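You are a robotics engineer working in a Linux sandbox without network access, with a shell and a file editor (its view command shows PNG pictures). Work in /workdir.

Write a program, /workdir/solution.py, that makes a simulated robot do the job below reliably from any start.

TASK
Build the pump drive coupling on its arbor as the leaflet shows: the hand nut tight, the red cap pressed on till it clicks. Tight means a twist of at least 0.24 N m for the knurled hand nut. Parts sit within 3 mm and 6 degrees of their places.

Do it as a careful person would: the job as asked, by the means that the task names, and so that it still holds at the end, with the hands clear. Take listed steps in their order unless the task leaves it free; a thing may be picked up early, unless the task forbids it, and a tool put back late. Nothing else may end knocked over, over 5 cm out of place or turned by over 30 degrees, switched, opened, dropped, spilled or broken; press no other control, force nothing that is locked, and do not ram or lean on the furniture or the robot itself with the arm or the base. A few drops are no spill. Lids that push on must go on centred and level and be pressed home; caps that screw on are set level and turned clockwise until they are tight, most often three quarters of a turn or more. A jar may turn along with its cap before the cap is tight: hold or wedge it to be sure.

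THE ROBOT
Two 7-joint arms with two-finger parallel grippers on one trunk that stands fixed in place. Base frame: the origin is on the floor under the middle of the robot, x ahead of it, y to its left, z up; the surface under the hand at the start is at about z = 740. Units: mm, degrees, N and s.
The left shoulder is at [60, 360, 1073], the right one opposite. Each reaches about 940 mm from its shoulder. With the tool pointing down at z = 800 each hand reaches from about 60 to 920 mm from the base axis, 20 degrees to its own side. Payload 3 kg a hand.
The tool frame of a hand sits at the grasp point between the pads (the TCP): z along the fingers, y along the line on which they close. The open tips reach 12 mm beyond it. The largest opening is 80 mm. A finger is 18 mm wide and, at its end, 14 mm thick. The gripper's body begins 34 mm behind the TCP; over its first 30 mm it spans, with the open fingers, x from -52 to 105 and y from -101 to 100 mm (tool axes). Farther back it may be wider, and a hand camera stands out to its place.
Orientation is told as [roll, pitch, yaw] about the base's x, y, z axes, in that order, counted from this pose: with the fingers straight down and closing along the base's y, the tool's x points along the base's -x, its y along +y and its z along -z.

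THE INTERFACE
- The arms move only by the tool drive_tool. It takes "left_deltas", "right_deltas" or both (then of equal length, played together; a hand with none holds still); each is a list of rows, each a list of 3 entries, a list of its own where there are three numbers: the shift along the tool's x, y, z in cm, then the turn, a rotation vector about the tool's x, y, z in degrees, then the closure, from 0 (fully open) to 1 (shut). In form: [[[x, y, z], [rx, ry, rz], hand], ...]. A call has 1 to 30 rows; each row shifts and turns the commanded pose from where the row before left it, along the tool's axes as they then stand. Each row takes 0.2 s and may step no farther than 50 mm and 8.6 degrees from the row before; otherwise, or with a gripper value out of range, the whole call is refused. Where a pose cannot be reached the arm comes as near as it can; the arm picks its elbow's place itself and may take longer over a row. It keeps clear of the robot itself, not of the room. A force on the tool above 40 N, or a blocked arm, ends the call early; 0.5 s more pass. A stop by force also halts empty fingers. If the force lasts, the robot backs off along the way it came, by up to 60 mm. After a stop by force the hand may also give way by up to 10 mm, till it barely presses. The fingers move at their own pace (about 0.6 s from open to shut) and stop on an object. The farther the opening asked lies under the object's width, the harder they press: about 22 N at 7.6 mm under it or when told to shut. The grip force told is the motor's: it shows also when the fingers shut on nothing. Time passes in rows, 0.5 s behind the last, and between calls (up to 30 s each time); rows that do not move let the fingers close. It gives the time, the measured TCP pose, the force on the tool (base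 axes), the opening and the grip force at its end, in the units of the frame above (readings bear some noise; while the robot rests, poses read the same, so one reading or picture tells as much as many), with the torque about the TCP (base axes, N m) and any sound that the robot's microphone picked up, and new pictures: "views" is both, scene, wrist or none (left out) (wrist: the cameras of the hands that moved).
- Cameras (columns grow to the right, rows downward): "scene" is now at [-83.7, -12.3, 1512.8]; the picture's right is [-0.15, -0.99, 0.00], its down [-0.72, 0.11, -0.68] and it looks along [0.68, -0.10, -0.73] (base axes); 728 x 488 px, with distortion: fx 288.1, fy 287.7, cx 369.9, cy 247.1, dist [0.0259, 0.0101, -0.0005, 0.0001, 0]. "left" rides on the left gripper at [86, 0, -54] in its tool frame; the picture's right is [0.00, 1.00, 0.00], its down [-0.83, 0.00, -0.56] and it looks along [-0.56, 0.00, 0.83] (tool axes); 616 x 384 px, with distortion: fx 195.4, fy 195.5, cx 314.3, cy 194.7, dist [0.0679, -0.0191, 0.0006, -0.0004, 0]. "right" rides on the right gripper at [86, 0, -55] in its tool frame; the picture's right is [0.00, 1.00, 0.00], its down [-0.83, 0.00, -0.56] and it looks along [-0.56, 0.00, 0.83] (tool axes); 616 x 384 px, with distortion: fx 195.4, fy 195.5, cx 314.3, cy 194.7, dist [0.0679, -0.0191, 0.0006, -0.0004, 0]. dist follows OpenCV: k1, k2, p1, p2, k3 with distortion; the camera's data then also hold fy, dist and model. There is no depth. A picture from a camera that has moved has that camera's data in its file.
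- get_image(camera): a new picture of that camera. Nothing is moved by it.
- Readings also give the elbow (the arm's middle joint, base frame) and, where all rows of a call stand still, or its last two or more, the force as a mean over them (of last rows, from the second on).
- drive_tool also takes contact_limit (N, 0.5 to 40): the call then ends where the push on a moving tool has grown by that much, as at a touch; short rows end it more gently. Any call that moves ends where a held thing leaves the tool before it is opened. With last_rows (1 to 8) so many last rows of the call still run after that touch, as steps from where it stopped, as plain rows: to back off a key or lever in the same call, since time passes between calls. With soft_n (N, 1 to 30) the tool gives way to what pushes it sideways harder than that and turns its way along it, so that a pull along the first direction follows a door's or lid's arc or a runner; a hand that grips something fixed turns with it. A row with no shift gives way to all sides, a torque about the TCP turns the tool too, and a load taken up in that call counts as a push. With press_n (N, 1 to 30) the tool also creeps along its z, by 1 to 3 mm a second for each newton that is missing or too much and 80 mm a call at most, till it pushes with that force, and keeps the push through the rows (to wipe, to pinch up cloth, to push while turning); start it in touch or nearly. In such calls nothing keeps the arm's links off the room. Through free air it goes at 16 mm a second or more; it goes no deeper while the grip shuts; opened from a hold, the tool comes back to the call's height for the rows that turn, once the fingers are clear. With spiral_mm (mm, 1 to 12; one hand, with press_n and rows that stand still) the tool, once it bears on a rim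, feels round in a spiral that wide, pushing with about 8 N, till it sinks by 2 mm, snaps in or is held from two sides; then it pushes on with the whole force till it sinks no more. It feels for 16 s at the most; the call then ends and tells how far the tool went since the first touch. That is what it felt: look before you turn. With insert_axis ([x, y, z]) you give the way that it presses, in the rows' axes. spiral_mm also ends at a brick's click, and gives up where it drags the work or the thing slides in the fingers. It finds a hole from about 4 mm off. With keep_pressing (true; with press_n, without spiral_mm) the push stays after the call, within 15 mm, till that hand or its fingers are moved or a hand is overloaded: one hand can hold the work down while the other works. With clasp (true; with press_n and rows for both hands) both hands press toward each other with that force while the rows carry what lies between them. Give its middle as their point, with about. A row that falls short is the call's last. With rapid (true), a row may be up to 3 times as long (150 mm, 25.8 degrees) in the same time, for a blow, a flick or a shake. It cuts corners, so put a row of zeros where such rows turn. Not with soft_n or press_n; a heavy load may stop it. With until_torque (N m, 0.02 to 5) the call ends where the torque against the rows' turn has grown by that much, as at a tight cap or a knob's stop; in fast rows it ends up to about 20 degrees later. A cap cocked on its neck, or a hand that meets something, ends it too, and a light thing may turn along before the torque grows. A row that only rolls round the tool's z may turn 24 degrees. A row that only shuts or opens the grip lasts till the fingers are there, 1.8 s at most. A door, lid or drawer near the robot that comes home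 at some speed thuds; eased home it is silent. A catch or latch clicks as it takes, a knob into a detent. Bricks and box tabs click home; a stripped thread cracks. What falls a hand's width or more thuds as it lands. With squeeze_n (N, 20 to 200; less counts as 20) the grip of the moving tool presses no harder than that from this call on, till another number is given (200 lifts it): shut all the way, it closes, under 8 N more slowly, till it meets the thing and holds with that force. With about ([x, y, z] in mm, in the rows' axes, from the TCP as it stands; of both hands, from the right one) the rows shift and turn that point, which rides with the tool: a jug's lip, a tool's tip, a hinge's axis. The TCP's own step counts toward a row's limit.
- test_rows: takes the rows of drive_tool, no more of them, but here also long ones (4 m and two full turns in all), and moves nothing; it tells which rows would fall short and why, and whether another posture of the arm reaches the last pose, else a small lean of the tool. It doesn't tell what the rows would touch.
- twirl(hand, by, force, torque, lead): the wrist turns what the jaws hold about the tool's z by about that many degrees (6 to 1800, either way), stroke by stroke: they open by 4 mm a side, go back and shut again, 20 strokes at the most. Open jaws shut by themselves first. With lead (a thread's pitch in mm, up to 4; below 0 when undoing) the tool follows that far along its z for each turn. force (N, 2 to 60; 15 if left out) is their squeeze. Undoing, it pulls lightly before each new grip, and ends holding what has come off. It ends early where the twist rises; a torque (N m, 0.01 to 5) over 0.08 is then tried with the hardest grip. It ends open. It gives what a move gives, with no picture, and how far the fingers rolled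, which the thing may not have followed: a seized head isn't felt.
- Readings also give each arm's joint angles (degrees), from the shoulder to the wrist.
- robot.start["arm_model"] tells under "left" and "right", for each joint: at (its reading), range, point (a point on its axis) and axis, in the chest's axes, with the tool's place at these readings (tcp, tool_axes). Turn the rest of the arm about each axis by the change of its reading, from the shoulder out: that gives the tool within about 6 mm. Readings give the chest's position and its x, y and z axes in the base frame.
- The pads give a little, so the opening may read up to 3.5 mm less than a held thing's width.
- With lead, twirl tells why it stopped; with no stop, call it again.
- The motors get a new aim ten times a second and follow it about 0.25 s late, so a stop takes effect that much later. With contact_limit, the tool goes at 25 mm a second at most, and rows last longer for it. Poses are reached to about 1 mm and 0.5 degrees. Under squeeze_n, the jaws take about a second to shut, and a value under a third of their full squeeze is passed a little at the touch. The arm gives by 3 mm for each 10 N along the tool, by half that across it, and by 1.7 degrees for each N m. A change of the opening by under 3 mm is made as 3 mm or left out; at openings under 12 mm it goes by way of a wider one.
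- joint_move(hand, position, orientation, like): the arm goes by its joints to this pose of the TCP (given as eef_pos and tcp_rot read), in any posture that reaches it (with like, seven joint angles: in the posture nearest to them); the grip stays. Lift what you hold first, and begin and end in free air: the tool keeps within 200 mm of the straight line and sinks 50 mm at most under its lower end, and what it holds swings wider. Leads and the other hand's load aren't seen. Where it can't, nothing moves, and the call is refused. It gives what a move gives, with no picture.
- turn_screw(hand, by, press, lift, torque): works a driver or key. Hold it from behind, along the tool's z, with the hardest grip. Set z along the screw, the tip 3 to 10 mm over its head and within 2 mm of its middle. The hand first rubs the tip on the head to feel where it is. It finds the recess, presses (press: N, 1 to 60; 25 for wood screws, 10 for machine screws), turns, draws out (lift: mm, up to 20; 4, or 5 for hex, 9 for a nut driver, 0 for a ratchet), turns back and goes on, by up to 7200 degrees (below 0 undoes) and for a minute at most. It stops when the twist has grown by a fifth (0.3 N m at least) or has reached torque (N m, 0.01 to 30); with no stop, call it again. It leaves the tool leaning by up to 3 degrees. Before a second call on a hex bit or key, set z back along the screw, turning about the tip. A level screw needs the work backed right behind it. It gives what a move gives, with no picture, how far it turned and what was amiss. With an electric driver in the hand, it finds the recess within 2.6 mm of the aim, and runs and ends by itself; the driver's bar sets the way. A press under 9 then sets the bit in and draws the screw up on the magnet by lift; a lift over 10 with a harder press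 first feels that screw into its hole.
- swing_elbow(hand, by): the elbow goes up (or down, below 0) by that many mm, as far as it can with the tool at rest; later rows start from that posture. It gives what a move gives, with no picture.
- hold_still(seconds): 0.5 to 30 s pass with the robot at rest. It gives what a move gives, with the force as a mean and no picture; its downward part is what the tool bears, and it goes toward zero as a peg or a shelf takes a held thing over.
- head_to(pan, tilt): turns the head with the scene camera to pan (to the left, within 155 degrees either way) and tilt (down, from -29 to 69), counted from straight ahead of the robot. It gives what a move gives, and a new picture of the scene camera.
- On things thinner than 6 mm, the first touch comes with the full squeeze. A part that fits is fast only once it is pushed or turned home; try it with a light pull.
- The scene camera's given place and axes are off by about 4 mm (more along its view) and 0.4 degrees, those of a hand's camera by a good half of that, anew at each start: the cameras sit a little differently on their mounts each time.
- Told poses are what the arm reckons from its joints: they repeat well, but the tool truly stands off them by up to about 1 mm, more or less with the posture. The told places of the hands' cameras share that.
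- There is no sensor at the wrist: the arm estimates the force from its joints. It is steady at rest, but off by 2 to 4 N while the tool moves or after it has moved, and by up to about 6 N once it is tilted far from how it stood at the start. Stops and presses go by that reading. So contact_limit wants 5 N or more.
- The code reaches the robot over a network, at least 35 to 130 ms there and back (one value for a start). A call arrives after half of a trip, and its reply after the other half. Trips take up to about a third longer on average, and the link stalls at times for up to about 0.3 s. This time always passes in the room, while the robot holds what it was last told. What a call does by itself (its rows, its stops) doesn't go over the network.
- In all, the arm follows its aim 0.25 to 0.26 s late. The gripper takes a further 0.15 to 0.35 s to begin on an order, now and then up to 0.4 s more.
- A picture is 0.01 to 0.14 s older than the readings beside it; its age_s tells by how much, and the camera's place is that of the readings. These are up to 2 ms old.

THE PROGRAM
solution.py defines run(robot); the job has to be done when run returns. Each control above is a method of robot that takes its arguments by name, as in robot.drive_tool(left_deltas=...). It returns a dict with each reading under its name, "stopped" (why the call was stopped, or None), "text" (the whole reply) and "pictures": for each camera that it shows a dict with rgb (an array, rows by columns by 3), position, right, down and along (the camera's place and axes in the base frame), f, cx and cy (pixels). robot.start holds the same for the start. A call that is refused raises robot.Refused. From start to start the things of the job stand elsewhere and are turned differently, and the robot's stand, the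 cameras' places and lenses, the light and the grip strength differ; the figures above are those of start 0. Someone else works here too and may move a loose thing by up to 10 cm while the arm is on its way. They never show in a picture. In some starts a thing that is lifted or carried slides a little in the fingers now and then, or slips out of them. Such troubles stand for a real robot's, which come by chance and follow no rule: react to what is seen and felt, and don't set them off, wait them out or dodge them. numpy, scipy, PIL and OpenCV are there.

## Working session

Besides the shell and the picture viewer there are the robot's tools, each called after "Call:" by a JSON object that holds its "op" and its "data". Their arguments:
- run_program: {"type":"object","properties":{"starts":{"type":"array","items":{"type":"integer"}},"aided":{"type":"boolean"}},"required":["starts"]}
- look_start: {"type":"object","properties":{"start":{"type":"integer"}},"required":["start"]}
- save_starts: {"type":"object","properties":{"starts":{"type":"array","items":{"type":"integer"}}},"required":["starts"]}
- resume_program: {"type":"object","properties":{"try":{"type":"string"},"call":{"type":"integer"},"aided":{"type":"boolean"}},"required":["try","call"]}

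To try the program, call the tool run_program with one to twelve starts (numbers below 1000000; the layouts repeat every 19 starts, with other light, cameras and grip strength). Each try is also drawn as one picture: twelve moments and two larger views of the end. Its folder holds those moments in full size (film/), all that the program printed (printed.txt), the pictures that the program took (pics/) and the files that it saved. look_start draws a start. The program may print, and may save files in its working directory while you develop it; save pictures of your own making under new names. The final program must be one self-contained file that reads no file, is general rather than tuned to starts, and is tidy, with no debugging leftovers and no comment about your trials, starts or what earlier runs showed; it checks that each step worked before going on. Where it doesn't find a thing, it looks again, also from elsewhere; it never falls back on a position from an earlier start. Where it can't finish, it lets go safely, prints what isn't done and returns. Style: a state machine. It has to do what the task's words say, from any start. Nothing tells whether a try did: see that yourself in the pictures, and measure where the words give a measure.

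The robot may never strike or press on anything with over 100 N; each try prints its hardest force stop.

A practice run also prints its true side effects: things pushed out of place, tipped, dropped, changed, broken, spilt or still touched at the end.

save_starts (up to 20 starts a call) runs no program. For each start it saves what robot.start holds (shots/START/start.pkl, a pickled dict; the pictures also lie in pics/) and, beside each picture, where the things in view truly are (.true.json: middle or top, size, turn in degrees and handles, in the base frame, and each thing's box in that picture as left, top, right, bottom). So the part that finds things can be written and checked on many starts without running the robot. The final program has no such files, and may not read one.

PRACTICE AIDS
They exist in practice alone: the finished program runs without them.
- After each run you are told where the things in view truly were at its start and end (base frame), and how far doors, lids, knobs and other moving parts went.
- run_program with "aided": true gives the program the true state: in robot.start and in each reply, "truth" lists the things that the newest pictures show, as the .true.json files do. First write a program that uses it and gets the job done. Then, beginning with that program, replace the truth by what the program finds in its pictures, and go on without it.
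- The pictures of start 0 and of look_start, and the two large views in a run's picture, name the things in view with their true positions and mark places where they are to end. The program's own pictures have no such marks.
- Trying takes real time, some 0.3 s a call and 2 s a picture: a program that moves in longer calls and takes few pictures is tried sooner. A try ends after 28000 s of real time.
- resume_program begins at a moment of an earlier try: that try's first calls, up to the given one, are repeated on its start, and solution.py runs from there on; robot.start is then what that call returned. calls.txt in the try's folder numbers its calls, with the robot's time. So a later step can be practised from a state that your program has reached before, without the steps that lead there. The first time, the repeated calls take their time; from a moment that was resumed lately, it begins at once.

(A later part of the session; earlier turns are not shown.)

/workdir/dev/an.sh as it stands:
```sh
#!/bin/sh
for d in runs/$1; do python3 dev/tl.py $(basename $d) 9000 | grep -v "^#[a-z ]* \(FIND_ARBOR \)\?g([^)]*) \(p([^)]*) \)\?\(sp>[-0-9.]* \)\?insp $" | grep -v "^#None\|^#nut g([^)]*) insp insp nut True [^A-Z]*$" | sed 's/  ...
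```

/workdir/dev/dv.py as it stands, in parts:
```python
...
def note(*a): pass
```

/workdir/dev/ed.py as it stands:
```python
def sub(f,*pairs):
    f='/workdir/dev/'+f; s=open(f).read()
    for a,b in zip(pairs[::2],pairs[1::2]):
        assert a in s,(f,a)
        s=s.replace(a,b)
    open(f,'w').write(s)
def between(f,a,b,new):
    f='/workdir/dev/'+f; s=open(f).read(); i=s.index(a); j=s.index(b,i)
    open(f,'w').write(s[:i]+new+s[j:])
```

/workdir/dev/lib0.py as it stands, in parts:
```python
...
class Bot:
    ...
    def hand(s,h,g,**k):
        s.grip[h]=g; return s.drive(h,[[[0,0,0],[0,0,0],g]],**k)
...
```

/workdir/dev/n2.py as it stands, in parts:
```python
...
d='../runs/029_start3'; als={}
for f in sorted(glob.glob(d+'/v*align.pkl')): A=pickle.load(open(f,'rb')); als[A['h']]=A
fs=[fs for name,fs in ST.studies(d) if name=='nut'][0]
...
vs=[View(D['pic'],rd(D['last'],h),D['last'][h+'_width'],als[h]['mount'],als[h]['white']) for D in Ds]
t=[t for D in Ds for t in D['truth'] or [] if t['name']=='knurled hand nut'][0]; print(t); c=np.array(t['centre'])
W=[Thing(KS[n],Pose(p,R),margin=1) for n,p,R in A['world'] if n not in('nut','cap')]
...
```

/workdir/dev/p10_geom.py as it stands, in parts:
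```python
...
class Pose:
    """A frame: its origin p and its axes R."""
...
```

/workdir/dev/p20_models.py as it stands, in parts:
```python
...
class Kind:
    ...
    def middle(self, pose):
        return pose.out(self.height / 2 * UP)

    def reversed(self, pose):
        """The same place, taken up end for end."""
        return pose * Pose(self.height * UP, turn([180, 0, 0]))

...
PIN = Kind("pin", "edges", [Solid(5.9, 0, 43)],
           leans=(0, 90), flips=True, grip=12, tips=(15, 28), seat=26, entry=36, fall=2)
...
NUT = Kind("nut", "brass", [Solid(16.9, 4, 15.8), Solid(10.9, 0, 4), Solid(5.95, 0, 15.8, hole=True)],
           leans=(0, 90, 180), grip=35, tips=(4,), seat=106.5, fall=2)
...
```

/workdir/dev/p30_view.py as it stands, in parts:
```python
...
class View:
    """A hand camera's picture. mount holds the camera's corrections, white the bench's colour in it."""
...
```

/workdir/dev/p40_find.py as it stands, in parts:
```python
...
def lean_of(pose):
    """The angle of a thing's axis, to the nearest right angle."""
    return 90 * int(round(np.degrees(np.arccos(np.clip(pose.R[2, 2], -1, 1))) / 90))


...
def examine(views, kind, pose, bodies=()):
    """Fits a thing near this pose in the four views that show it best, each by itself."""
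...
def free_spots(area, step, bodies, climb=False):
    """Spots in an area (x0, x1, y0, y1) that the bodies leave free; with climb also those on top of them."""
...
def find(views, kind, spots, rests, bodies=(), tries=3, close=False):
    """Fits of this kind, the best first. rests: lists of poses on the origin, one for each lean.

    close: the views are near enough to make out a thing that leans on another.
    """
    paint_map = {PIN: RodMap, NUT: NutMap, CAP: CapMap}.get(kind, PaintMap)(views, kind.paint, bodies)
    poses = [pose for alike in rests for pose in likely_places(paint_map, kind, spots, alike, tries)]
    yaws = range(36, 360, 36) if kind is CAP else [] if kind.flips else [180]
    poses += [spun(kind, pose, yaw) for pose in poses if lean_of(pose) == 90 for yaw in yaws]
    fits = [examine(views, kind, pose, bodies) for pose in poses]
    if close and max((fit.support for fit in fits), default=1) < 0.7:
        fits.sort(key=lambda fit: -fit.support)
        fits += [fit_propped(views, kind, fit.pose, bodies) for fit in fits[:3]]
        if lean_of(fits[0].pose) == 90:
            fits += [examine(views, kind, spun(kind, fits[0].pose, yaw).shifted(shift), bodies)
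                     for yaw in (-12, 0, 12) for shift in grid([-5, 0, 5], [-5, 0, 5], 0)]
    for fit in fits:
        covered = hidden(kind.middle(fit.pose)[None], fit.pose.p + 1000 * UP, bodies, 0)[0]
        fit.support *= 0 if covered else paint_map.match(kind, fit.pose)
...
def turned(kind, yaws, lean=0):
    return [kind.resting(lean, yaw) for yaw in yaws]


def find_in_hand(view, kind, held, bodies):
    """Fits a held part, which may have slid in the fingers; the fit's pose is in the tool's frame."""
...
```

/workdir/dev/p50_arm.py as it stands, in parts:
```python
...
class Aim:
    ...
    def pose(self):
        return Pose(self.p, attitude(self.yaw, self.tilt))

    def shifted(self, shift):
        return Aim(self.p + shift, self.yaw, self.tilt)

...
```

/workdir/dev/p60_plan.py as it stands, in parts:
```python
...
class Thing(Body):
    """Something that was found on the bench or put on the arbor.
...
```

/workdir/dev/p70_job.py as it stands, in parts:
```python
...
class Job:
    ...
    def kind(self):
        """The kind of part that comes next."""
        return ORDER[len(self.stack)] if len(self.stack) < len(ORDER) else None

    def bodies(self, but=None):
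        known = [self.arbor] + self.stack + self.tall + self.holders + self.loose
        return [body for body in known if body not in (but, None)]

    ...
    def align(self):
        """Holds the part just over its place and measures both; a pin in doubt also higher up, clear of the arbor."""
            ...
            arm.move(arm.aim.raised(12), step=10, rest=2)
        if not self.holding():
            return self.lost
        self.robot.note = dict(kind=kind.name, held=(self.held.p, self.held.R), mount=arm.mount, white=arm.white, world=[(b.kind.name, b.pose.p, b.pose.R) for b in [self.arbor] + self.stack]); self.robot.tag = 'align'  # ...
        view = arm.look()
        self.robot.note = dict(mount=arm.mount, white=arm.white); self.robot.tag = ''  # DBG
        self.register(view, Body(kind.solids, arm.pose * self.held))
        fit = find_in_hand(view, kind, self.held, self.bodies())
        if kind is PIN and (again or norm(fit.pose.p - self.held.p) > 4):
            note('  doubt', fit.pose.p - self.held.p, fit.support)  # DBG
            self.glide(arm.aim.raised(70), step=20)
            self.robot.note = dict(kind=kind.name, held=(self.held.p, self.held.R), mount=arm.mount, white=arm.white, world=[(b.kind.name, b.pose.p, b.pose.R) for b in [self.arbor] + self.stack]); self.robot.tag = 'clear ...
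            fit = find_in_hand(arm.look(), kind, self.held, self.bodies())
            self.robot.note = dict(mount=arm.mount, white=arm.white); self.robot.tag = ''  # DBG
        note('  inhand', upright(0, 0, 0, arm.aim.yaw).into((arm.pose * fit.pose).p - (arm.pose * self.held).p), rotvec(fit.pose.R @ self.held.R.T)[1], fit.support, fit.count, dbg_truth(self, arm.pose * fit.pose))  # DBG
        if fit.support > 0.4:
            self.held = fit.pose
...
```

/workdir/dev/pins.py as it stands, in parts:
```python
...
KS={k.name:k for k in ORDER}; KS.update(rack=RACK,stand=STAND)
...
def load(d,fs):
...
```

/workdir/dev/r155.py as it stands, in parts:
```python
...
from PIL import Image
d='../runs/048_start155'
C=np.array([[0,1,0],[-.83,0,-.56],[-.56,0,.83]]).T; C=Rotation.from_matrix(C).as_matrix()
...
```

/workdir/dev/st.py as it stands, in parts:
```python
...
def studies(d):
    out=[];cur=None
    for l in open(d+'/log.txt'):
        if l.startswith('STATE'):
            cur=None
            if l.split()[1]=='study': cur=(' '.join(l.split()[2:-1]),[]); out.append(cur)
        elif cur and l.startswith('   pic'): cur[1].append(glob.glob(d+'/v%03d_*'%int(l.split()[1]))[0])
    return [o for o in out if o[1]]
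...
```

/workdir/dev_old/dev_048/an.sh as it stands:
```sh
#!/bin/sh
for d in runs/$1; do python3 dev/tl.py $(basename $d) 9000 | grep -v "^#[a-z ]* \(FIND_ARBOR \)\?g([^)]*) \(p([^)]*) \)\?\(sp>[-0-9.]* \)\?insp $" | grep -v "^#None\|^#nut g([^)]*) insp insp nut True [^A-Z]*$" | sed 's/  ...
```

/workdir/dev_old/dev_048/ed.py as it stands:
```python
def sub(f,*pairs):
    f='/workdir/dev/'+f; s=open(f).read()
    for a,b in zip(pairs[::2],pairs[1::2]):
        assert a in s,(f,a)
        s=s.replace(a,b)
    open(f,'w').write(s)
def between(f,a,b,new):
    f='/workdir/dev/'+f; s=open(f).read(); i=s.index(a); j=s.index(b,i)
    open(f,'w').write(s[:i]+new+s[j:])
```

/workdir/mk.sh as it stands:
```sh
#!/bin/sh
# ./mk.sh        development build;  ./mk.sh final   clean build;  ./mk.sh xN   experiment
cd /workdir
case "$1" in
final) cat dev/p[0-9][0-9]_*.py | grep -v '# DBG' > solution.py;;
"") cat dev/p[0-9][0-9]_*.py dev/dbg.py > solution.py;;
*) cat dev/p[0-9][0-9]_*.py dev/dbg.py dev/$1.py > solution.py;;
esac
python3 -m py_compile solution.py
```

```bash
cd /workdir/dev; PYTHONPATH=. python3 - <<'E'
from ed import *
sub('p40_find.py','''    fits = [examine(views, kind, pose, bodies) for pose in poses]
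''','''    poses += [pose.shifted(way * pose.R[:, 2]) for pose in poses if lean_of(pose) == 90 and kind is NUT
              for way in (-5, -2.5, 2.5, 5)]
    fits = [examine(views, kind, pose, bodies) for pose in poses]
''')
E
cd ..; ./mk.sh; cd dev; cat > n5.py <<'E'
from r155 import *
import st as ST, time
def report(tag,vs,x,y,W):
    rests=[turned(NUT,range(0,180,15) if lean==90 else [0],lean) for lean in NUT.leans]
    out=[]; t0=time.time()
    for dx,dy in ((0,0),(1,-1.4),(-1.3,2),(2,1)):
        r=find(vs,NUT,free_spots((x-30+dx,x+30,y-30+dy,y+30),3,W,True),rests,W,4,True)
        out.append(f"{np.round(r[0].pose.R[:,2],1)} {np.round(NUT.middle(r[0].pose)[:2]-[x,y])} {r[0].support:.2f}" if r else 'none')
    print(tag,out,round((time.time()-t0)/4,1),flush=True)
for d in sorted(glob.glob('../runs/'+sys.argv[1])):
    als={}
    for f in sorted(glob.glob(d+'/v*align.pkl')): A=pickle.load(open(f,'rb')); als[A['h']]=A; 
    for name,fs in ST.studies(d):
        if name!='nut': continue
        Ds=[pickle.load(open(f,'rb')) for f in fs]; h=Ds[0]['h']
        vs=[View(D['pic'],rd(D['last'],h),D['last'][h+'_width'],als[h]['mount'],als[h]['white']) for D in Ds]
        t=[t for D in Ds for t in D['truth'] or [] if t['name']=='knurled hand nut']
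        if not t or t[0]['tilt']!=90: continue
        t=t[0]; W=[Thing(KS[n],Pose(p,R),margin=1) for n,p,R in A['world'] if n not in('nut','cap')]
        report((d[8:],t['tilt'],t['yaw']),vs,*t['centre'][:2],W)
E
cat > n6.py <<'E'
from r155 import *
for f in sorted(glob.glob('../runs/04[79]*/v*align.pkl')+glob.glob('../runs/029*/v*align.pkl')):
    A=pickle.load(open(f,'rb'))
    if A['kind']!='nut': continue
    h=A['h']; v=View(A['pic'],rd(A['last'],h),A['last'][h+'_width'],A['mount'],A['white']); W=[Thing(KS[n],Pose(p,R)) for n,p,R in A['world']]; held=Pose(*A['held'])
    t=[t for t in A['truth'] or [] if t['name']=='knurled hand nut']
    a=find_in_hand(v,NUT,held,W); b=find_in_hand(v,NUT,NUT.reversed(held),W)
    print(f[8:20],t and t[0]['tilt'],round(np.degrees(np.arccos(-v.hand.R[2,2]))),f"{a.support:.2f}/{a.count} {a.merit:.0f}  rev {b.support:.2f}/{b.count} {b.merit:.0f}",np.round(b.pose.p-NUT.reversed(held).p,1))
E
nproc; (python3 n5.py '049_start15[57]' > /tmp/o1 &  python3 n5.py '049_start15[34]' > /tmp/o2 & python3 n5.py '049_start14*' > /tmp/o3 & python3 n6.py > /tmp/o4; wait); cat /tmp/o[1-4]
```

```text
2
('049_start155', 90, -4.0) ['[-0.1 -1.   0. ] [ 0. -1.] 0.79', '[-0.1 -1.   0. ] [ 0. -1.] 0.79', '[-0.1 -1.   0. ] [ 0. -1.] 0.78', '[-0.1 -1.   0. ] [ 0. -1.] 0.79'] 13.4
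('049_start157', 90, 174.0) ['[-0.1 -1.   0. ] [0. 1.] 0.76', '[-0.1 -1.   0. ] [0. 1.] 0.75', '[-0.1 -1.   0. ] [0. 1.] 0.78', '[-0.1 -1.   0. ] [0. 1.] 0.77'] 7.5
('049_start157', 90, 174.0) ['[-0.1 -1.   0. ] [0. 1.] 0.79', '[-0.1 -1.   0. ] [0. 1.] 0.79', '[-0.1 -1.   0. ] [0. 1.] 0.79', '[-0.1 -1.   0. ] [0. 1.] 0.78'] 4.5
('049_start157', 90, -43.0) ['[-0.7 -0.7 -0. ] [-1.  0.] 0.84', '[-0.7 -0.7  0. ] [-2.  1.] 0.82', '[-0.7 -0.7  0. ] [-2.  1.] 0.83', '[-0.7 -0.7  0. ] [-2.  1.] 0.84'] 3.7
('049_start153', 90, 177.0) ['[-0.1 -1.   0. ] [-0.  0.] 0.77', '[-0.1 -1.   0. ] [-0.  0.] 0.78', '[-0.1 -1.   0. ] [-0.  0.] 0.78', '[-0.1 -1.   0. ] [-0.  0.] 0.78'] 8.1
('049_start153', 90, 135.0) ['[-0.7 -0.7  0. ] [2. 1.] 0.83', '[-0.7 -0.7  0. ] [2. 0.] 0.83', '[-0.7 -0.7  0. ] [2. 1.] 0.84', '[-0.7 -0.7  0. ] [2. 0.] 0.84'] 6.9
('049_start154', 90, -3.0) ['[-0.1 -1.   0. ] [-1. -1.] 0.78', '[-0.1 -1.   0. ] [-1. -1.] 0.77', '[-0.1 -1.   0. ] [-1. -1.] 0.78', '[-0.1 -1.   0. ] [-1. -1.] 0.78'] 7.4
('049_start141', 90, 178.0) ['[-0.1 -1.   0. ] [-1. -0.] 0.70', '[-0.1 -1.   0. ] [-0. -1.] 0.70', '[-0.1 -1.   0. ] [-1. -0.] 0.78', '[-0.1 -1.   0. ] [-1. -0.] 0.78'] 9.0
('049_start141', 90, -45.0) ['[-0.7 -0.7  0. ] [-0.  1.] 0.80', '[-0.7 -0.7  0. ] [ 0. -0.] 0.78', '[-0.7 -0.7  0. ] [0. 0.] 0.77', '[-0.7 -0.7  0. ] [-1.  1.] 0.78'] 6.8
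('049_start147', 90, 3.0) ['[-0.  1.  0.] [1. 1.] 0.82', '[-0.  1.  0.] [1. 1.] 0.82', '[-0.  1.  0.] [1. 1.] 0.83', '[-0.  1.  0.] [1. 1.] 0.82'] 5.1
('049_start147', 90, -136.0) ['[-0.7  0.7  0. ] [-1. -1.] 0.80', '[-0.7  0.7  0. ] [-0. -0.] 0.81', '[-0.7  0.7  0. ] [-0. -0.] 0.82', '[-0.7  0.7  0. ] [-0. -0.] 0.81'] 4.1
029_start10/ 1 0 0.86/111 51  rev 0.44/188 8 [-0.2 -1.2 -4.1]
029_start12/ 1 45 0.78/184 71  rev 0.46/154 9 [ 2.6 -0.3 -2.5]
029_start3/v 0 45 0.73/177 59  rev 0.42/110 2 [ 6.7  0.7 12.4]
047_start139 0 0 0.83/111 48  rev 0.47/177 13 [-0.2 -1.1 -3.6]
047_start140 0 0 0.92/108 57  rev 0.44/177 6 [ 0.5 -0.  -4.9]
047_start141 0 15 0.68/109 31  rev 0.40/203 1 [ 0.7  1.5 -3.9]
047_start142 0 0 0.89/105 52  rev 0.42/183 3 [ 0.1  0.5 -4.2]
047_start143 0 0 0.85/113 51  rev 0.47/192 13 [-0.3 -1.5 -4.4]
047_start144 1 0 0.90/111 55  rev 0.50/174 18 [-0.2 -1.  -3.8]
047_start145 0 0 0.91/111 57  rev 0.47/188 12 [ 0.7 -0.9 -3.8]
047_start146 0 15 0.77/113 42  rev 0.40/209 -0 [ 3.2  0.9 -3.6]
047_start147 0 0 0.94/110 59  rev 0.52/191 24 [-0.9  0.3 -3.5]
047_start148 0 0 0.81/109 44  rev 0.38/188 -4 [ 0.2 -1.4 -3.4]
047_start149 0 0 0.88/111 53  rev 0.47/172 13 [-0.8  1.2 -3.6]
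047_start150 0 0 0.88/114 55  rev 0.46/191 12 [-0.2  0.8 -3.8]
049_start141 178 45 0.46/144 9  rev 0.71/142 44 [-1.6 -0.1 -3. ]
049_start141 1 45 0.81/183 75  rev 0.55/145 22 [-1.4  0.5 -3.2]
049_start147 179 45 0.39/160 -2  rev 0.86/138 63 [-2.   0.  -2.3]
049_start147 0 45 0.68/181 51  rev 0.53/148 19 [-2.3 -1.6 -2.8]
049_start153 179 45 0.43/180 5  rev 0.94/134 73 [-2.2 -2.  -4. ]
049_start153 0 45 0.76/171 61  rev 0.51/135 15 [-3.1 -0.3 -2.3]
049_start154 176 45 0.52/117 14  rev 0.54/143 20 [-1.  -1.9 -4.2]
049_start155 0 45 0.74/190 64  rev 0.56/149 24 [-1.9  1.  -3.3]
049_start157 180 45 0.51/160 17  rev 0.90/145 72 [-2.5  0.6 -2.6]
049_start157 0 45 0.82/189 79  rev 0.58/152 27 [-1.4  0.5 -3.8]
```

```bash
cd /workdir/dev; PYTHONPATH=. python3 - <<'E'
from ed import *
sub('p70_job.py','''        if kind is PIN and (again or norm''','''        if kind is NUT and find_in_hand(view, kind, kind.reversed(self.held), self.bodies()).support > fit.support:
            note('  upside down')  # DBG
            return self.stage
        if kind is PIN and (again or norm''')
E
cd ..; ./mk.sh x11
```

```text
(no output)
```

Call:
{"op": "run_program", "data": {"starts": [154,155,162,161,146,149], "aided": true}}

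```text
start 154: the program ran to its end; ended at 1130 s after 485 calls; force stops 0; side effects: none; picture: runs/050_start154/film.png
truly, at the start (base frame, mm): drive pin middle [757.0, 47.0, 762.0], turned 89.0 degrees; coupling bush middle [680.0, -341.0, 757.0], turned -133.0 degrees; drive pin middle [756.0, 12.0, 762.0], turned -37.0 degrees; coupling bush middle [573.0, -290.0, 757.0], turned -111.0 degrees; drive pin middle [570.0, 137.0, 762.0], turned 133.0 degrees; coupling bush middle [788.0, -252.0, 757.0], turned 0.0 degrees; drive pin middle [788.0, 124.0, 762.0], turned -86.0 degrees; coupling bush middle [783.0, -380.0, 757.0], turned -70.0 degrees; square-bore drive hub middle [836.0, 267.0, 753.0], turned -60.0 degrees; spacer collar middle [590.0, 82.0, 745.0], turned -165.0 degrees; pump-side hub middle [428.0, -91.0, 756.0], turned -134.0 degrees; thrust washer middle [501.0, -370.0, 754.0], turned -60.0 degrees; knurled hand nut middle [658.0, -278.0, 748.0], turned 156.0 degrees; thread guard cap middle [454.0, 84.0, 747.0], turned 34.0 degrees; washer stand middle [501.0, -370.0, 746.0], turned -60.0 degrees; pin rack middle [725.0, 190.0, 750.0], turned -90.0 degrees
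truly, at the end (base frame, mm): drive pin middle [609.0, -91.0, 788.0], turned 146.0 degrees; coupling bush middle [661.0, -39.0, 793.0], turned -151.0 degrees; coupling bush middle [662.0, -91.0, 793.0], turned 150.0 degrees; drive pin middle [661.0, -39.0, 788.0], turned 65.0 degrees; coupling bush middle [609.0, -92.0, 793.0], turned 167.0 degrees; drive pin middle [609.0, -39.0, 788.0], turned -156.0 degrees; coupling bush middle [609.0, -39.0, 793.0], turned -52.0 degrees; square-bore drive hub middle [635.0, -65.0, 777.0], turned 90.0 degrees; pump-side hub middle [635.0, -65.0, 816.0], turned -89.0 degrees; thrust washer middle [635.0, -65.0, 834.0], turned 15.0 degrees; knurled hand nut middle [635.0, -65.0, 844.0], turned -41.0 degrees; thread guard cap middle [635.0, -65.0, 863.0], turned 5.0 degrees
The coupling is built.

start 155: the program ran to its end; ended at 1131 s after 501 calls; force stops 0; side effects: none; picture: runs/050_start155/film.png
truly, at the start (base frame, mm): drive pin middle [632.0, 63.0, 762.0], turned -21.0 degrees; coupling bush middle [772.0, -164.0, 757.0], turned -131.0 degrees; drive pin middle [701.0, 61.0, 762.0], turned -102.0 degrees; coupling bush middle [708.0, -290.0, 757.0], turned 6.0 degrees; drive pin middle [574.0, 355.0, 762.0], turned 177.0 degrees; coupling bush middle [795.0, -344.0, 757.0], turned 18.0 degrees; drive pin middle [631.0, 101.0, 762.0], turned 66.0 degrees; coupling bush middle [791.0, -412.0, 757.0], turned -135.0 degrees; square-bore drive hub middle [524.0, 30.0, 753.0], turned 54.0 degrees; spacer collar middle [543.0, 244.0, 745.0], turned 135.0 degrees; pump-side hub middle [515.0, -211.0, 756.0], turned -157.0 degrees; thrust washer middle [702.0, -420.0, 754.0], turned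 -76.0 degrees; knurled hand nut middle [743.0, -227.0, 748.0], turned 120.0 degrees; thread guard cap middle [665.0, 132.0, 747.0], turned -151.0 degrees; washer stand middle [702.0, -420.0, 746.0], turned -76.0 degrees; pin rack middle [775.0, 190.0, 750.0], turned -90.0 degrees
truly, at the end (base frame, mm): coupling bush middle [659.0, -91.0, 793.0], turned -83.0 degrees; drive pin middle [659.0, -91.0, 788.0], turned -111.0 degrees; coupling bush middle [712.0, -90.0, 793.0], turned -109.0 degrees; drive pin middle [711.0, -38.0, 788.0], turned -100.0 degrees; coupling bush middle [658.0, -39.0, 793.0], turned 31.0 degrees; drive pin middle [659.0, -38.0, 788.0], turned 6.0 degrees; coupling bush middle [710.0, -38.0, 793.0], turned 148.0 degrees; square-bore drive hub middle [685.0, -65.0, 777.0], turned 0.0 degrees; pump-side hub middle [685.0, -65.0, 816.0], turned -89.0 degrees; thrust washer middle [685.0, -65.0, 834.0], turned 14.0 degrees; knurled hand nut middle [685.0, -65.0, 844.0], turned 173.0 degrees; thread guard cap middle [685.0, -65.0, 863.0], turned -146.0 degrees
The bush has slipped out of the fingers; looking for it.
The coupling is built.

start 162: the program ran to its end; ended at 1620 s after 711 calls; force stops 0; side effects: none; picture: runs/050_start162/film.png
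truly, at the start (base frame, mm): drive pin middle [583.0, 212.0, 762.0], turned 166.0 degrees; coupling bush middle [544.0, -478.0, 757.0], turned -148.0 degrees; drive pin middle [460.0, 114.0, 762.0], turned 124.0 degrees; coupling bush middle [765.0, -173.0, 757.0], turned -26.0 degrees; drive pin middle [768.0, -44.0, 762.0], turned -138.0 degrees; coupling bush middle [760.0, -410.0, 757.0], turned 132.0 degrees; drive pin middle [608.0, 61.0, 762.0], turned 136.0 degrees; coupling bush middle [736.0, -467.0, 757.0], turned 122.0 degrees; square-bore drive hub middle [471.0, -72.0, 753.0], turned -95.0 degrees; spacer collar middle [538.0, 191.0, 745.0], turned -89.0 degrees; pump-side hub middle [678.0, -282.0, 756.0], turned -161.0 degrees; thrust washer middle [610.0, -447.0, 754.0], turned -91.0 degrees; knurled hand nut middle [566.0, -254.0, 748.0], turned 36.0 degrees; thread guard cap middle [498.0, 274.0, 747.0], turned -100.0 degrees; washer stand middle [610.0, -447.0, 746.0], turned -91.0 degrees; coupling leaflet middle [931.0, -190.0, 873.0], turned -90.0 degrees
truly, at the end (base frame, mm): drive pin middle [661.0, -141.0, 788.0], turned -56.0 degrees; coupling bush middle [661.0, -141.0, 793.0], turned 149.0 degrees; drive pin middle [662.0, -89.0, 788.0], turned 93.0 degrees; coupling bush middle [608.0, -141.0, 793.0], turned 136.0 degrees; drive pin middle [609.0, -88.0, 788.0], turned 160.0 degrees; coupling bush middle [609.0, -88.0, 793.0], turned 147.0 degrees; coupling bush middle [661.0, -89.0, 793.0], turned 129.0 degrees; square-bore drive hub middle [635.0, -115.0, 777.0], turned -91.0 degrees; pump-side hub middle [635.0, -115.0, 816.0], turned 179.0 degrees; thrust washer middle [635.0, -115.0, 834.0], turned 11.0 degrees; knurled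 hand nut middle [635.0, -115.0, 844.0], turned -144.0 degrees; thread guard cap middle [635.0, -115.0, 863.0], turned 168.0 degrees
The pin has slipped out of the fingers; looking for it.
The pin could not be taken where it was seen; looking again.
The pin could not be taken where it was seen; looking again.
The pump hub has slipped out of the fingers; looking for it.
The coupling is built.

start 161: the program ran to its end; ended at 1202 s after 532 calls; force stops 0; side effects: none; picture: runs/050_start161/film.png
truly, at the start (base frame, mm): drive pin middle [635.0, 257.0, 762.0], turned -137.0 degrees; coupling bush middle [770.0, -58.0, 757.0], turned -99.0 degrees; drive pin middle [645.0, 210.0, 762.0], turned -146.0 degrees; coupling bush middle [647.0, -369.0, 757.0], turned 47.0 degrees; drive pin middle [773.0, 111.0, 762.0], turned 70.0 degrees; coupling bush middle [857.0, -340.0, 757.0], turned 39.0 degrees; drive pin middle [730.0, 118.0, 762.0], turned 138.0 degrees; coupling bush middle [575.0, -291.0, 757.0], turned -18.0 degrees; square-bore drive hub middle [549.0, 430.0, 753.0], turned 69.0 degrees; spacer collar middle [488.0, 125.0, 745.0], turned -130.0 degrees; pump-side hub middle [465.0, -83.0, 756.0], turned -135.0 degrees; thrust washer middle [675.0, -261.0, 754.0], turned -116.0 degrees; knurled hand nut middle [824.0, -173.0, 748.0], turned -64.0 degrees; thread guard cap middle [807.0, 382.0, 747.0], turned 99.0 degrees; washer stand middle [675.0, -261.0, 746.0], turned -116.0 degrees
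truly, at the end (base frame, mm): drive pin middle [661.0, 111.0, 788.0], turned -48.0 degrees; coupling bush middle [662.0, 111.0, 793.0], turned 117.0 degrees; coupling bush middle [609.0, 112.0, 793.0], turned 155.0 degrees; drive pin middle [609.0, 112.0, 788.0], turned 13.0 degrees; coupling bush middle [608.0, 60.0, 793.0], turned 84.0 degrees; drive pin middle [608.0, 60.0, 788.0], turned 128.0 degrees; coupling bush middle [661.0, 59.0, 793.0], turned -126.0 degrees; square-bore drive hub middle [635.0, 85.0, 777.0], turned -1.0 degrees; pump-side hub middle [635.0, 85.0, 816.0], turned -92.0 degrees; thrust washer middle [635.0, 85.0, 834.0], turned 6.0 degrees; knurled hand nut middle [635.0, 85.0, 844.0], turned -125.0 degrees; thread guard cap middle [635.0, 85.0, 863.0], turned 79.0 degrees
The collar could not be taken where it was seen; looking again.
The coupling is built.

start 146: the program ran to its end; ended at 1221 s after 551 calls; force stops 0; side effects: none; picture: runs/050_start146/film.png
truly, at the start (base frame, mm): drive pin middle [604.0, 165.0, 762.0], turned -94.0 degrees; coupling bush middle [652.0, -508.0, 757.0], turned 112.0 degrees; drive pin middle [724.0, 254.0, 762.0], turned -11.0 degrees; coupling bush middle [836.0, -330.0, 757.0], turned -161.0 degrees; drive pin middle [703.0, 51.0, 762.0], turned 105.0 degrees; coupling bush middle [663.0, -424.0, 757.0], turned 119.0 degrees; drive pin middle [944.0, 265.0, 762.0], turned 176.0 degrees; coupling bush middle [856.0, -451.0, 757.0], turned -130.0 degrees; square-bore drive hub middle [521.0, 38.0, 753.0], turned 163.0 degrees; spacer collar middle [686.0, 386.0, 745.0], turned 132.0 degrees; pump-side hub middle [740.0, -214.0, 756.0], turned -129.0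 degrees; thrust washer middle [498.0, -351.0, 754.0], turned -74.0 degrees; knurled hand nut middle [798.0, -49.0, 748.0], turned 24.0 degrees; thread guard cap middle [847.0, 76.0, 747.0], turned 50.0 degrees; pin rack middle [775.0, 190.0, 750.0], turned -90.0 degrees; inlet dust cap middle [615.0, 510.0, 748.0], turned -90.0 degrees
truly, at the end (base frame, mm): coupling bush middle [711.0, -39.0, 793.0], turned 143.0 degrees; coupling bush middle [658.0, -39.0, 793.0], turned -165.0 degrees; coupling bush middle [712.0, -91.0, 793.0], turned 50.0 degrees; coupling bush middle [659.0, -91.0, 793.0], turned -89.0 degrees; square-bore drive hub middle [685.0, -65.0, 777.0], turned 180.0 degrees; pump-side hub middle [685.0, -65.0, 816.0], turned -89.0 degrees; thrust washer middle [685.0, -65.0, 834.0], turned 11.0 degrees; knurled hand nut middle [798.0, -49.0, 748.0], turned 24.0 degrees; thread guard cap middle [847.0, 76.0, 747.0], turned 50.0 degrees
The drive hub could not be taken where it was seen; looking again.
Not done: nut, cap (8 tries to find the part where a hand can take it failed).

start 149: the program ran to its end; ended at 1263 s after 539 calls; force stops 0; side effects: none; picture: runs/050_start149/film.png
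truly, at the start (base frame, mm): drive pin middle [723.0, 279.0, 762.0], turned -76.0 degrees; coupling bush middle [756.0, -73.0, 757.0], turned 10.0 degrees; drive pin middle [542.0, 52.0, 762.0], turned -79.0 degrees; coupling bush middle [655.0, -90.0, 757.0], turned -90.0 degrees; drive pin middle [792.0, 38.0, 762.0], turned 155.0 degrees; coupling bush middle [759.0, -293.0, 757.0], turned 180.0 degrees; drive pin middle [597.0, 378.0, 762.0], turned -100.0 degrees; coupling bush middle [820.0, -138.0, 757.0], turned -127.0 degrees; square-bore drive hub middle [634.0, 275.0, 753.0], turned 92.0 degrees; spacer collar middle [503.0, 398.0, 745.0], turned 159.0 degrees; pump-side hub middle [555.0, -107.0, 756.0], turned -118.0 degrees; thrust washer middle [674.0, -199.0, 754.0], turned -103.0 degrees; knurled hand nut middle [755.0, -213.0, 748.0], turned 140.0 degrees; thread guard cap middle [837.0, 338.0, 747.0], turned -104.0 degrees; washer stand middle [674.0, -199.0, 746.0], turned -103.0 degrees; pin rack middle [775.0, 340.0, 750.0], turned -90.0 degrees
truly, at the end (base frame, mm): coupling bush middle [659.0, 59.0, 793.0], turned -11.0 degrees; drive pin middle [659.0, 59.0, 788.0], turned -120.0 degrees; coupling bush middle [710.0, 112.0, 793.0], turned 98.0 degrees; drive pin middle [659.0, 111.0, 788.0], turned 115.0 degrees; coupling bush middle [711.0, 59.0, 793.0], turned 61.0 degrees; drive pin middle [711.0, 111.0, 788.0], turned -29.0 degrees; coupling bush middle [658.0, 111.0, 793.0], turned -138.0 degrees; square-bore drive hub middle [685.0, 85.0, 777.0], turned 0.0 degrees; pump-side hub middle [685.0, 85.0, 816.0], turned -89.0 degrees; thrust washer middle [684.0, 85.0, 834.0], turned -17.0 degrees; knurled hand nut middle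 [685.0, 85.0, 844.0], turned -13.0 degrees; thread guard cap middle [685.0, 85.0, 863.0], turned -169.0 degrees
The drive hub has slipped out of the fingers; looking for it.
The bush could not be taken where it was seen; looking again.
The washer has slipped out of the fingers; looking for it.
The coupling is built.
```

```bash
cd /workdir; ls; ls runs 2>/dev/null | tail -20; dev/an.sh '050*' 200 | head -120
```

```text
__pycache__
dev
dev_018
dev_old
mk.sh
pics
runs
shots
solution.py
start0
summ.py
summ2.py
048_start155
048_start156
048_start157
048_start158
048_start159
048_start160
048_start161
048_start162
049_start141
049_start147
049_start153
049_start154
049_start155
049_start157
050_start146
050_start149
050_start154
050_start155
050_start161
050_start162
050_start146 
#drive hub FIND_ARBOR g(r y100 t45 c14) close(0.13 e[-2.3, 65.1, -0.2]) MISS SURVEY g(r y100 t45 c13) p(t45) insp 
#pin g(l y-200 t45 c48) close(0.4 e[0.5, -0.2, -0.5]) p(t45) insp 
#nut SURVEY s(0.58 e0 t0) SURVEY s(0.4 e1 t0) SURVEY s(0.28 e0 t0) SURVEY s(0.2 e0 t0) SURVEY s(0.14 e1 t0) SURVEY s(0.1 e1 t0) SURVEY s(0.07 e1 t0) SURVEY s(0.05 e1 t0) SURVEY
NOSNAP
050_start149 
#drive hub FIND_ARBOR g(l y-110 t45 c13) p(t45) drop RECOVER LOST insp(z0.55 s0.12 n1135 t[0.0]) SURVEY STUDY st(l0 0.84 e[1. 0.7 -0.3] t0) g(l y-220 t45 c39) p(t45) insp 
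#bush g(r y150 t30 c12) close(0.0 e[36.8, -51.3, -0.5]) MISS SURVEY g(r y160 t30 c13) p(t30) insp 
#washer g(r y-10 t0 c14) drop RECOVER LOST insp 
#nut g(r y-80 t52 c26) STUDY st(l90 0.77 e[0.6 0. -1.1] t90) g(r y87 t45 c14) close(0.42 e[-0.1, -3.6, -1.1]) p(t-45) STAGE set down [397.38 -2.78 757.97] 226.64 -25.22 elbow refused [600. -370. 1280.
050_start154 
#bush g(r y30 t0 c20) sp>33.7 sp>33.8 insp 
#nut g(r y-60 t52 c20) STUDY st(l90 0.76 e[-1.1 -0.7 -1.1] t90) g(r y88 t45 c16) close(0.37 e[-0.3, -4.0, -1.1]) p(t-45) STAGE set down [397.38 -92.08 758.55] 218.45 -25.52 STUDY st(l180 0.79 e[1.1 1.
050_start155 
#bush g(r y70 t15 c11) drop RECOVER LOST SURVEY g(r y60 t15 c11) insp 
#nut g(r y-80 t52 c23) STUDY st(l90 0.79 e[0.4 -0.2 -1.1] t90) g(r y84 t45 c13) close(0.47 e[-0.3, -3.5, -1.1]) p(t-45) STAGE set down [494.25 94.45 756.87] 46.3 -9.38 STUDY st(l180 0.72 e[0.4 -0.5 -0
#cap g(l y-70 t0 c6) off [0.4 0.1 -5.2] 5.39 insp 
050_start161 
#collar g(l y-60 t0 c14) close(0.0 e[15.2, 57.1, -0.1]) MISS SURVEY g(l y-50 t0 c13) insp 
#bush g(l y-170 t30 c16) p(t30) insp(z1.9 s0.85 n85 t[0.0]) 
#pump hub g(l y-140 t45 c12) p(t45) sp>15.9 sp>1.9 insp 
#nut g(r y190 t52 c64) STUDY st(l90 0.8 e[0.4 -0.1 -0.1] t90) g(r y83 t45 c14) close(0.46 e[0.6, -3.5, -0.1]) p(t-45) STAGE elbow refused [395.9 -4.34 757.99] 226.64 -9.38 elbow refused [395.72 -34.15
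#cap g(l y-40 t0 c7) off [0.8 -1.1 -5.2] 5.74 insp 
050_start162 
#drive hub FIND_ARBOR s(0.5 e2 t0) STUDY st(l0 0.71 e[-0.6 2.2 -0.2] t0) g(r y90 t45 c13) p(t45) insp 
#pin g(r y100 t15 c9) drop RECOVER LOST SURVEY s(0.78 e1 t90) T(pin [609, -2, 746] 90) g(r y90 t15 c9) insp(z2.35 s0.7 n154 t[0.0]) 
#pin g(r y180 t15 c12) close(0.33 e[-2.8, 2.6, -0.5]) MISS SURVEY s(0.75 e1 t90) STUDY st(l0 0.56 e[-0.5 2.2 -0.5] t0) g(r y190 t15 c13) close(0.36 e[1.1, -0.1, -0.5]) MISS SURVEY s(0.62 e2 t90) s(0.5
#pin STUDY st(l0 0.57 e[-0.8 3.6 -0.5] t0) g(r y180 t15 c12) close(0.35 e[-1.0, 4.3, -0.5]) insp 
#pin STUDY st(l90 0.72 e[0.2 1.7 -0.1] t90) g(r y155 t45 c30) close(0.41 e[0.2, 3.1, -0.1]) p(t-45) ih([5. 0.63 -4.62] -0.0 0.72 49 err [-1.8 3.8 -0.1] tilt 3) insp 
#pump hub g(r y110 t30 c12) p(t30) drop RECOVER LOST SURVEY STUDY st(l0 0.78 e[-0.6 2.2 -0.4] t0) g(r y110 t30 c12) p(t30) ih([0.1 0.87 -3.72] -0.33 0.77 301 err [-0.9 1.9 -0.8] tilt 0 yaw 0.2) insp 
#nut g(r y-30 t52 c18) STUDY st(l90 0.77 e[1.7 -0.6 -1.1] t90) g(r y86 t45 c12) close(0.31 e[0.1, -3.1, -1.1]) p(t-45) STAGE set down [395.77 -4.48 757.22] 226.64 -9.28 STUDY st(l180 0.71 e[-0.8 1.7 -
#cap g(l y-60 t15 c7) off [0.7 -0.1 -6.7] 7.09 insp 
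```

```bash
cd /workdir; cat mk.sh; ls dev; sed -n 1,60p dev/x11* 2>/dev/null | head -80; grep -n -i "nut" runs/050_start146/log.txt | head -30; cat runs/050_start146/printed.txt | tail
```

```text
#!/bin/sh
# ./mk.sh        development build;  ./mk.sh final   clean build;  ./mk.sh xN   experiment
cd /workdir
case "$1" in
final) cat dev/p[0-9][0-9]_*.py | grep -v '# DBG' > solution.py;;
"") cat dev/p[0-9][0-9]_*.py dev/dbg.py > solution.py;;
*) cat dev/p[0-9][0-9]_*.py dev/dbg.py dev/$1.py > solution.py;;
esac
python3 -m py_compile solution.py
al.py
an.sh
c1.py
c2.py
c3.py
c4.py
cs.py
dbg.py
dims.py
dv.py
e1.py
e2.py
e3.py
e4.py
ed.py
ev.py
ev2.py
fs.py
fs2.py
g1.py
g2.py
geo.py
i1.py
k1.py
k2.py
layouts.pkl
lib0.py
meas0.py
mont.py
mounts.pkl
mounts2.pkl
n1.py
n2.py
n3.py
n4.py
n5.py
n6.py
p00_head.py
p10_geom.py
p20_models.py
p30_view.py
p40_find.py
p50_arm.py
p60_plan.py
p70_job.py
pins.py
r136.py
r155.py
r91.py
r94.py
rep.py
rod.py
rod2.py
se.py
se2.py
se3.py
st.py
sv.py
t1.py
t10.py
t11.py
t12.py
t13.py
t14.py
t15.py
t16.py
t17.py
t2.py
t3.py
t5.py
t6.py
t7.py
t8.py
t9.py
tl.py
truth.py
v1.py
v2.py
v3.py
w1.py
x1.py
x10.py
x11.py
x2.py
x3.py
x3b.py
x4.py
x5.py
x6.py
x7.py
x8.py
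x9.py
xlib.py
y1.py

# experiment: the nut is tipped on its edge, then misread end for end once; later it is turned over several times
class Wrong(Job):
    tipped=fooled=False
    def carry(self):
        if self.kind is NUT and self.holding() and not self.tipped:
            self.tipped=True; arm=self.arm
            for yaw in arm.easy_yaw(np.array([460,0,740.]))+45*arm.side+np.array([0,45,-45,90,-90]):
                for spot in ([460,0],[430,60*arm.side],[490,120*arm.side],[430,180*arm.side]):
                    aim=Aim([*spot,BENCH+24],yaw,self.grasp.aim.tilt+(-75 if self.grasp.aim.tilt>40 else 52))
                    if arm.strain(aim)<10 and room_above(arm,aim,(46,),self.bodies())>0 and self.can_go(arm,aim):
                        self.go(aim.raised(20)); arm.move(aim.raised(-6),step=5,free=False,contact_limit=7)
                        part=Thing(NUT,arm.pose*self.held,support=.5); self.fallen[NUT]=part.centre; self.let_go(); self.loose.append(part); log('   TIPPED')
                        return self.choose
        return Job.carry(self)
    def study(self):
        r=Job.study(self)
        for p in self.loose:
            if p.kind is NUT and p.lean==90 and p.studied and not self.fooled: p.pose=spun(NUT,p.pose,180); self.fooled=True; log('   FOOLED')
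        return r
_grasps=grasps
def grasps(arms,part,fine):
    for c,g in _grasps(arms,part,fine):
        if part.kind is NUT and not JOB.tipped and g.tilt!=52: continue
        yield c,g
def run(robot):
    global JOB
    JOB=Wrong(Spy(robot)); JOB.run()
31:   stock nut [798.12 -49.   740.  ] 0 0.86 err [ 0.1 -0.  -0.1] tilt 0
68:   stock nut [798.07 -48.23 740.  ] 0 0.8 err [ 0.1  0.8 -0.1] tilt 0
187:   nb nut [ 1.16 -0.41  0.01] 0.77 48
368:   nb nut [-2.39 -0.19 -0.  ] 0.93 40
413:STATE choose nut 656.3
414:STATE choose nut 656.3
415:STATE survey nut 656.3
424:STATE take_stock nut 689.0
429:   stock nut [798.54 -48.76 740.  ] 0 0.58 err [ 0.5  0.2 -0.1] tilt 0
430:STATE choose nut 689.0
431:STATE survey nut 689.0
444:STATE take_stock nut 743.3
449:   stock nut [797.02 -49.7  739.98] 0 0.4 err [-1.  -0.7 -0.1] tilt 0
450:STATE choose nut 743.3
452:STATE survey nut 763.9
465:STATE take_stock nut 819.9
470:   stock nut [797.77 -49.48 739.99] 0 0.28 err [-0.2 -0.5 -0.1] tilt 0
471:STATE choose nut 819.9
473:STATE survey nut 841.3
486:STATE take_stock nut 896.6
491:   stock nut [798.06 -49.34 739.99] 0 0.2 err [ 0.1 -0.3 -0.1] tilt 0
492:STATE choose nut 896.6
494:STATE survey nut 919.4
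507:STATE take_stock nut 974.8
512:   stock nut [797.05 -49.51 739.98] 0 0.14 err [-1.  -0.5 -0.1] tilt 0
513:STATE choose nut 974.8
515:STATE survey nut 996.7
528:STATE take_stock nut 1052.4
533:   stock nut [797.26 -49.86 739.97] 0 0.1 err [-0.7 -0.9 -0.1] tilt 0
534:STATE choose nut 1052.4
The drive hub could not be taken where it was seen; looking again.
Not done: nut, cap (8 tries to find the part where a hand can take it failed).
```

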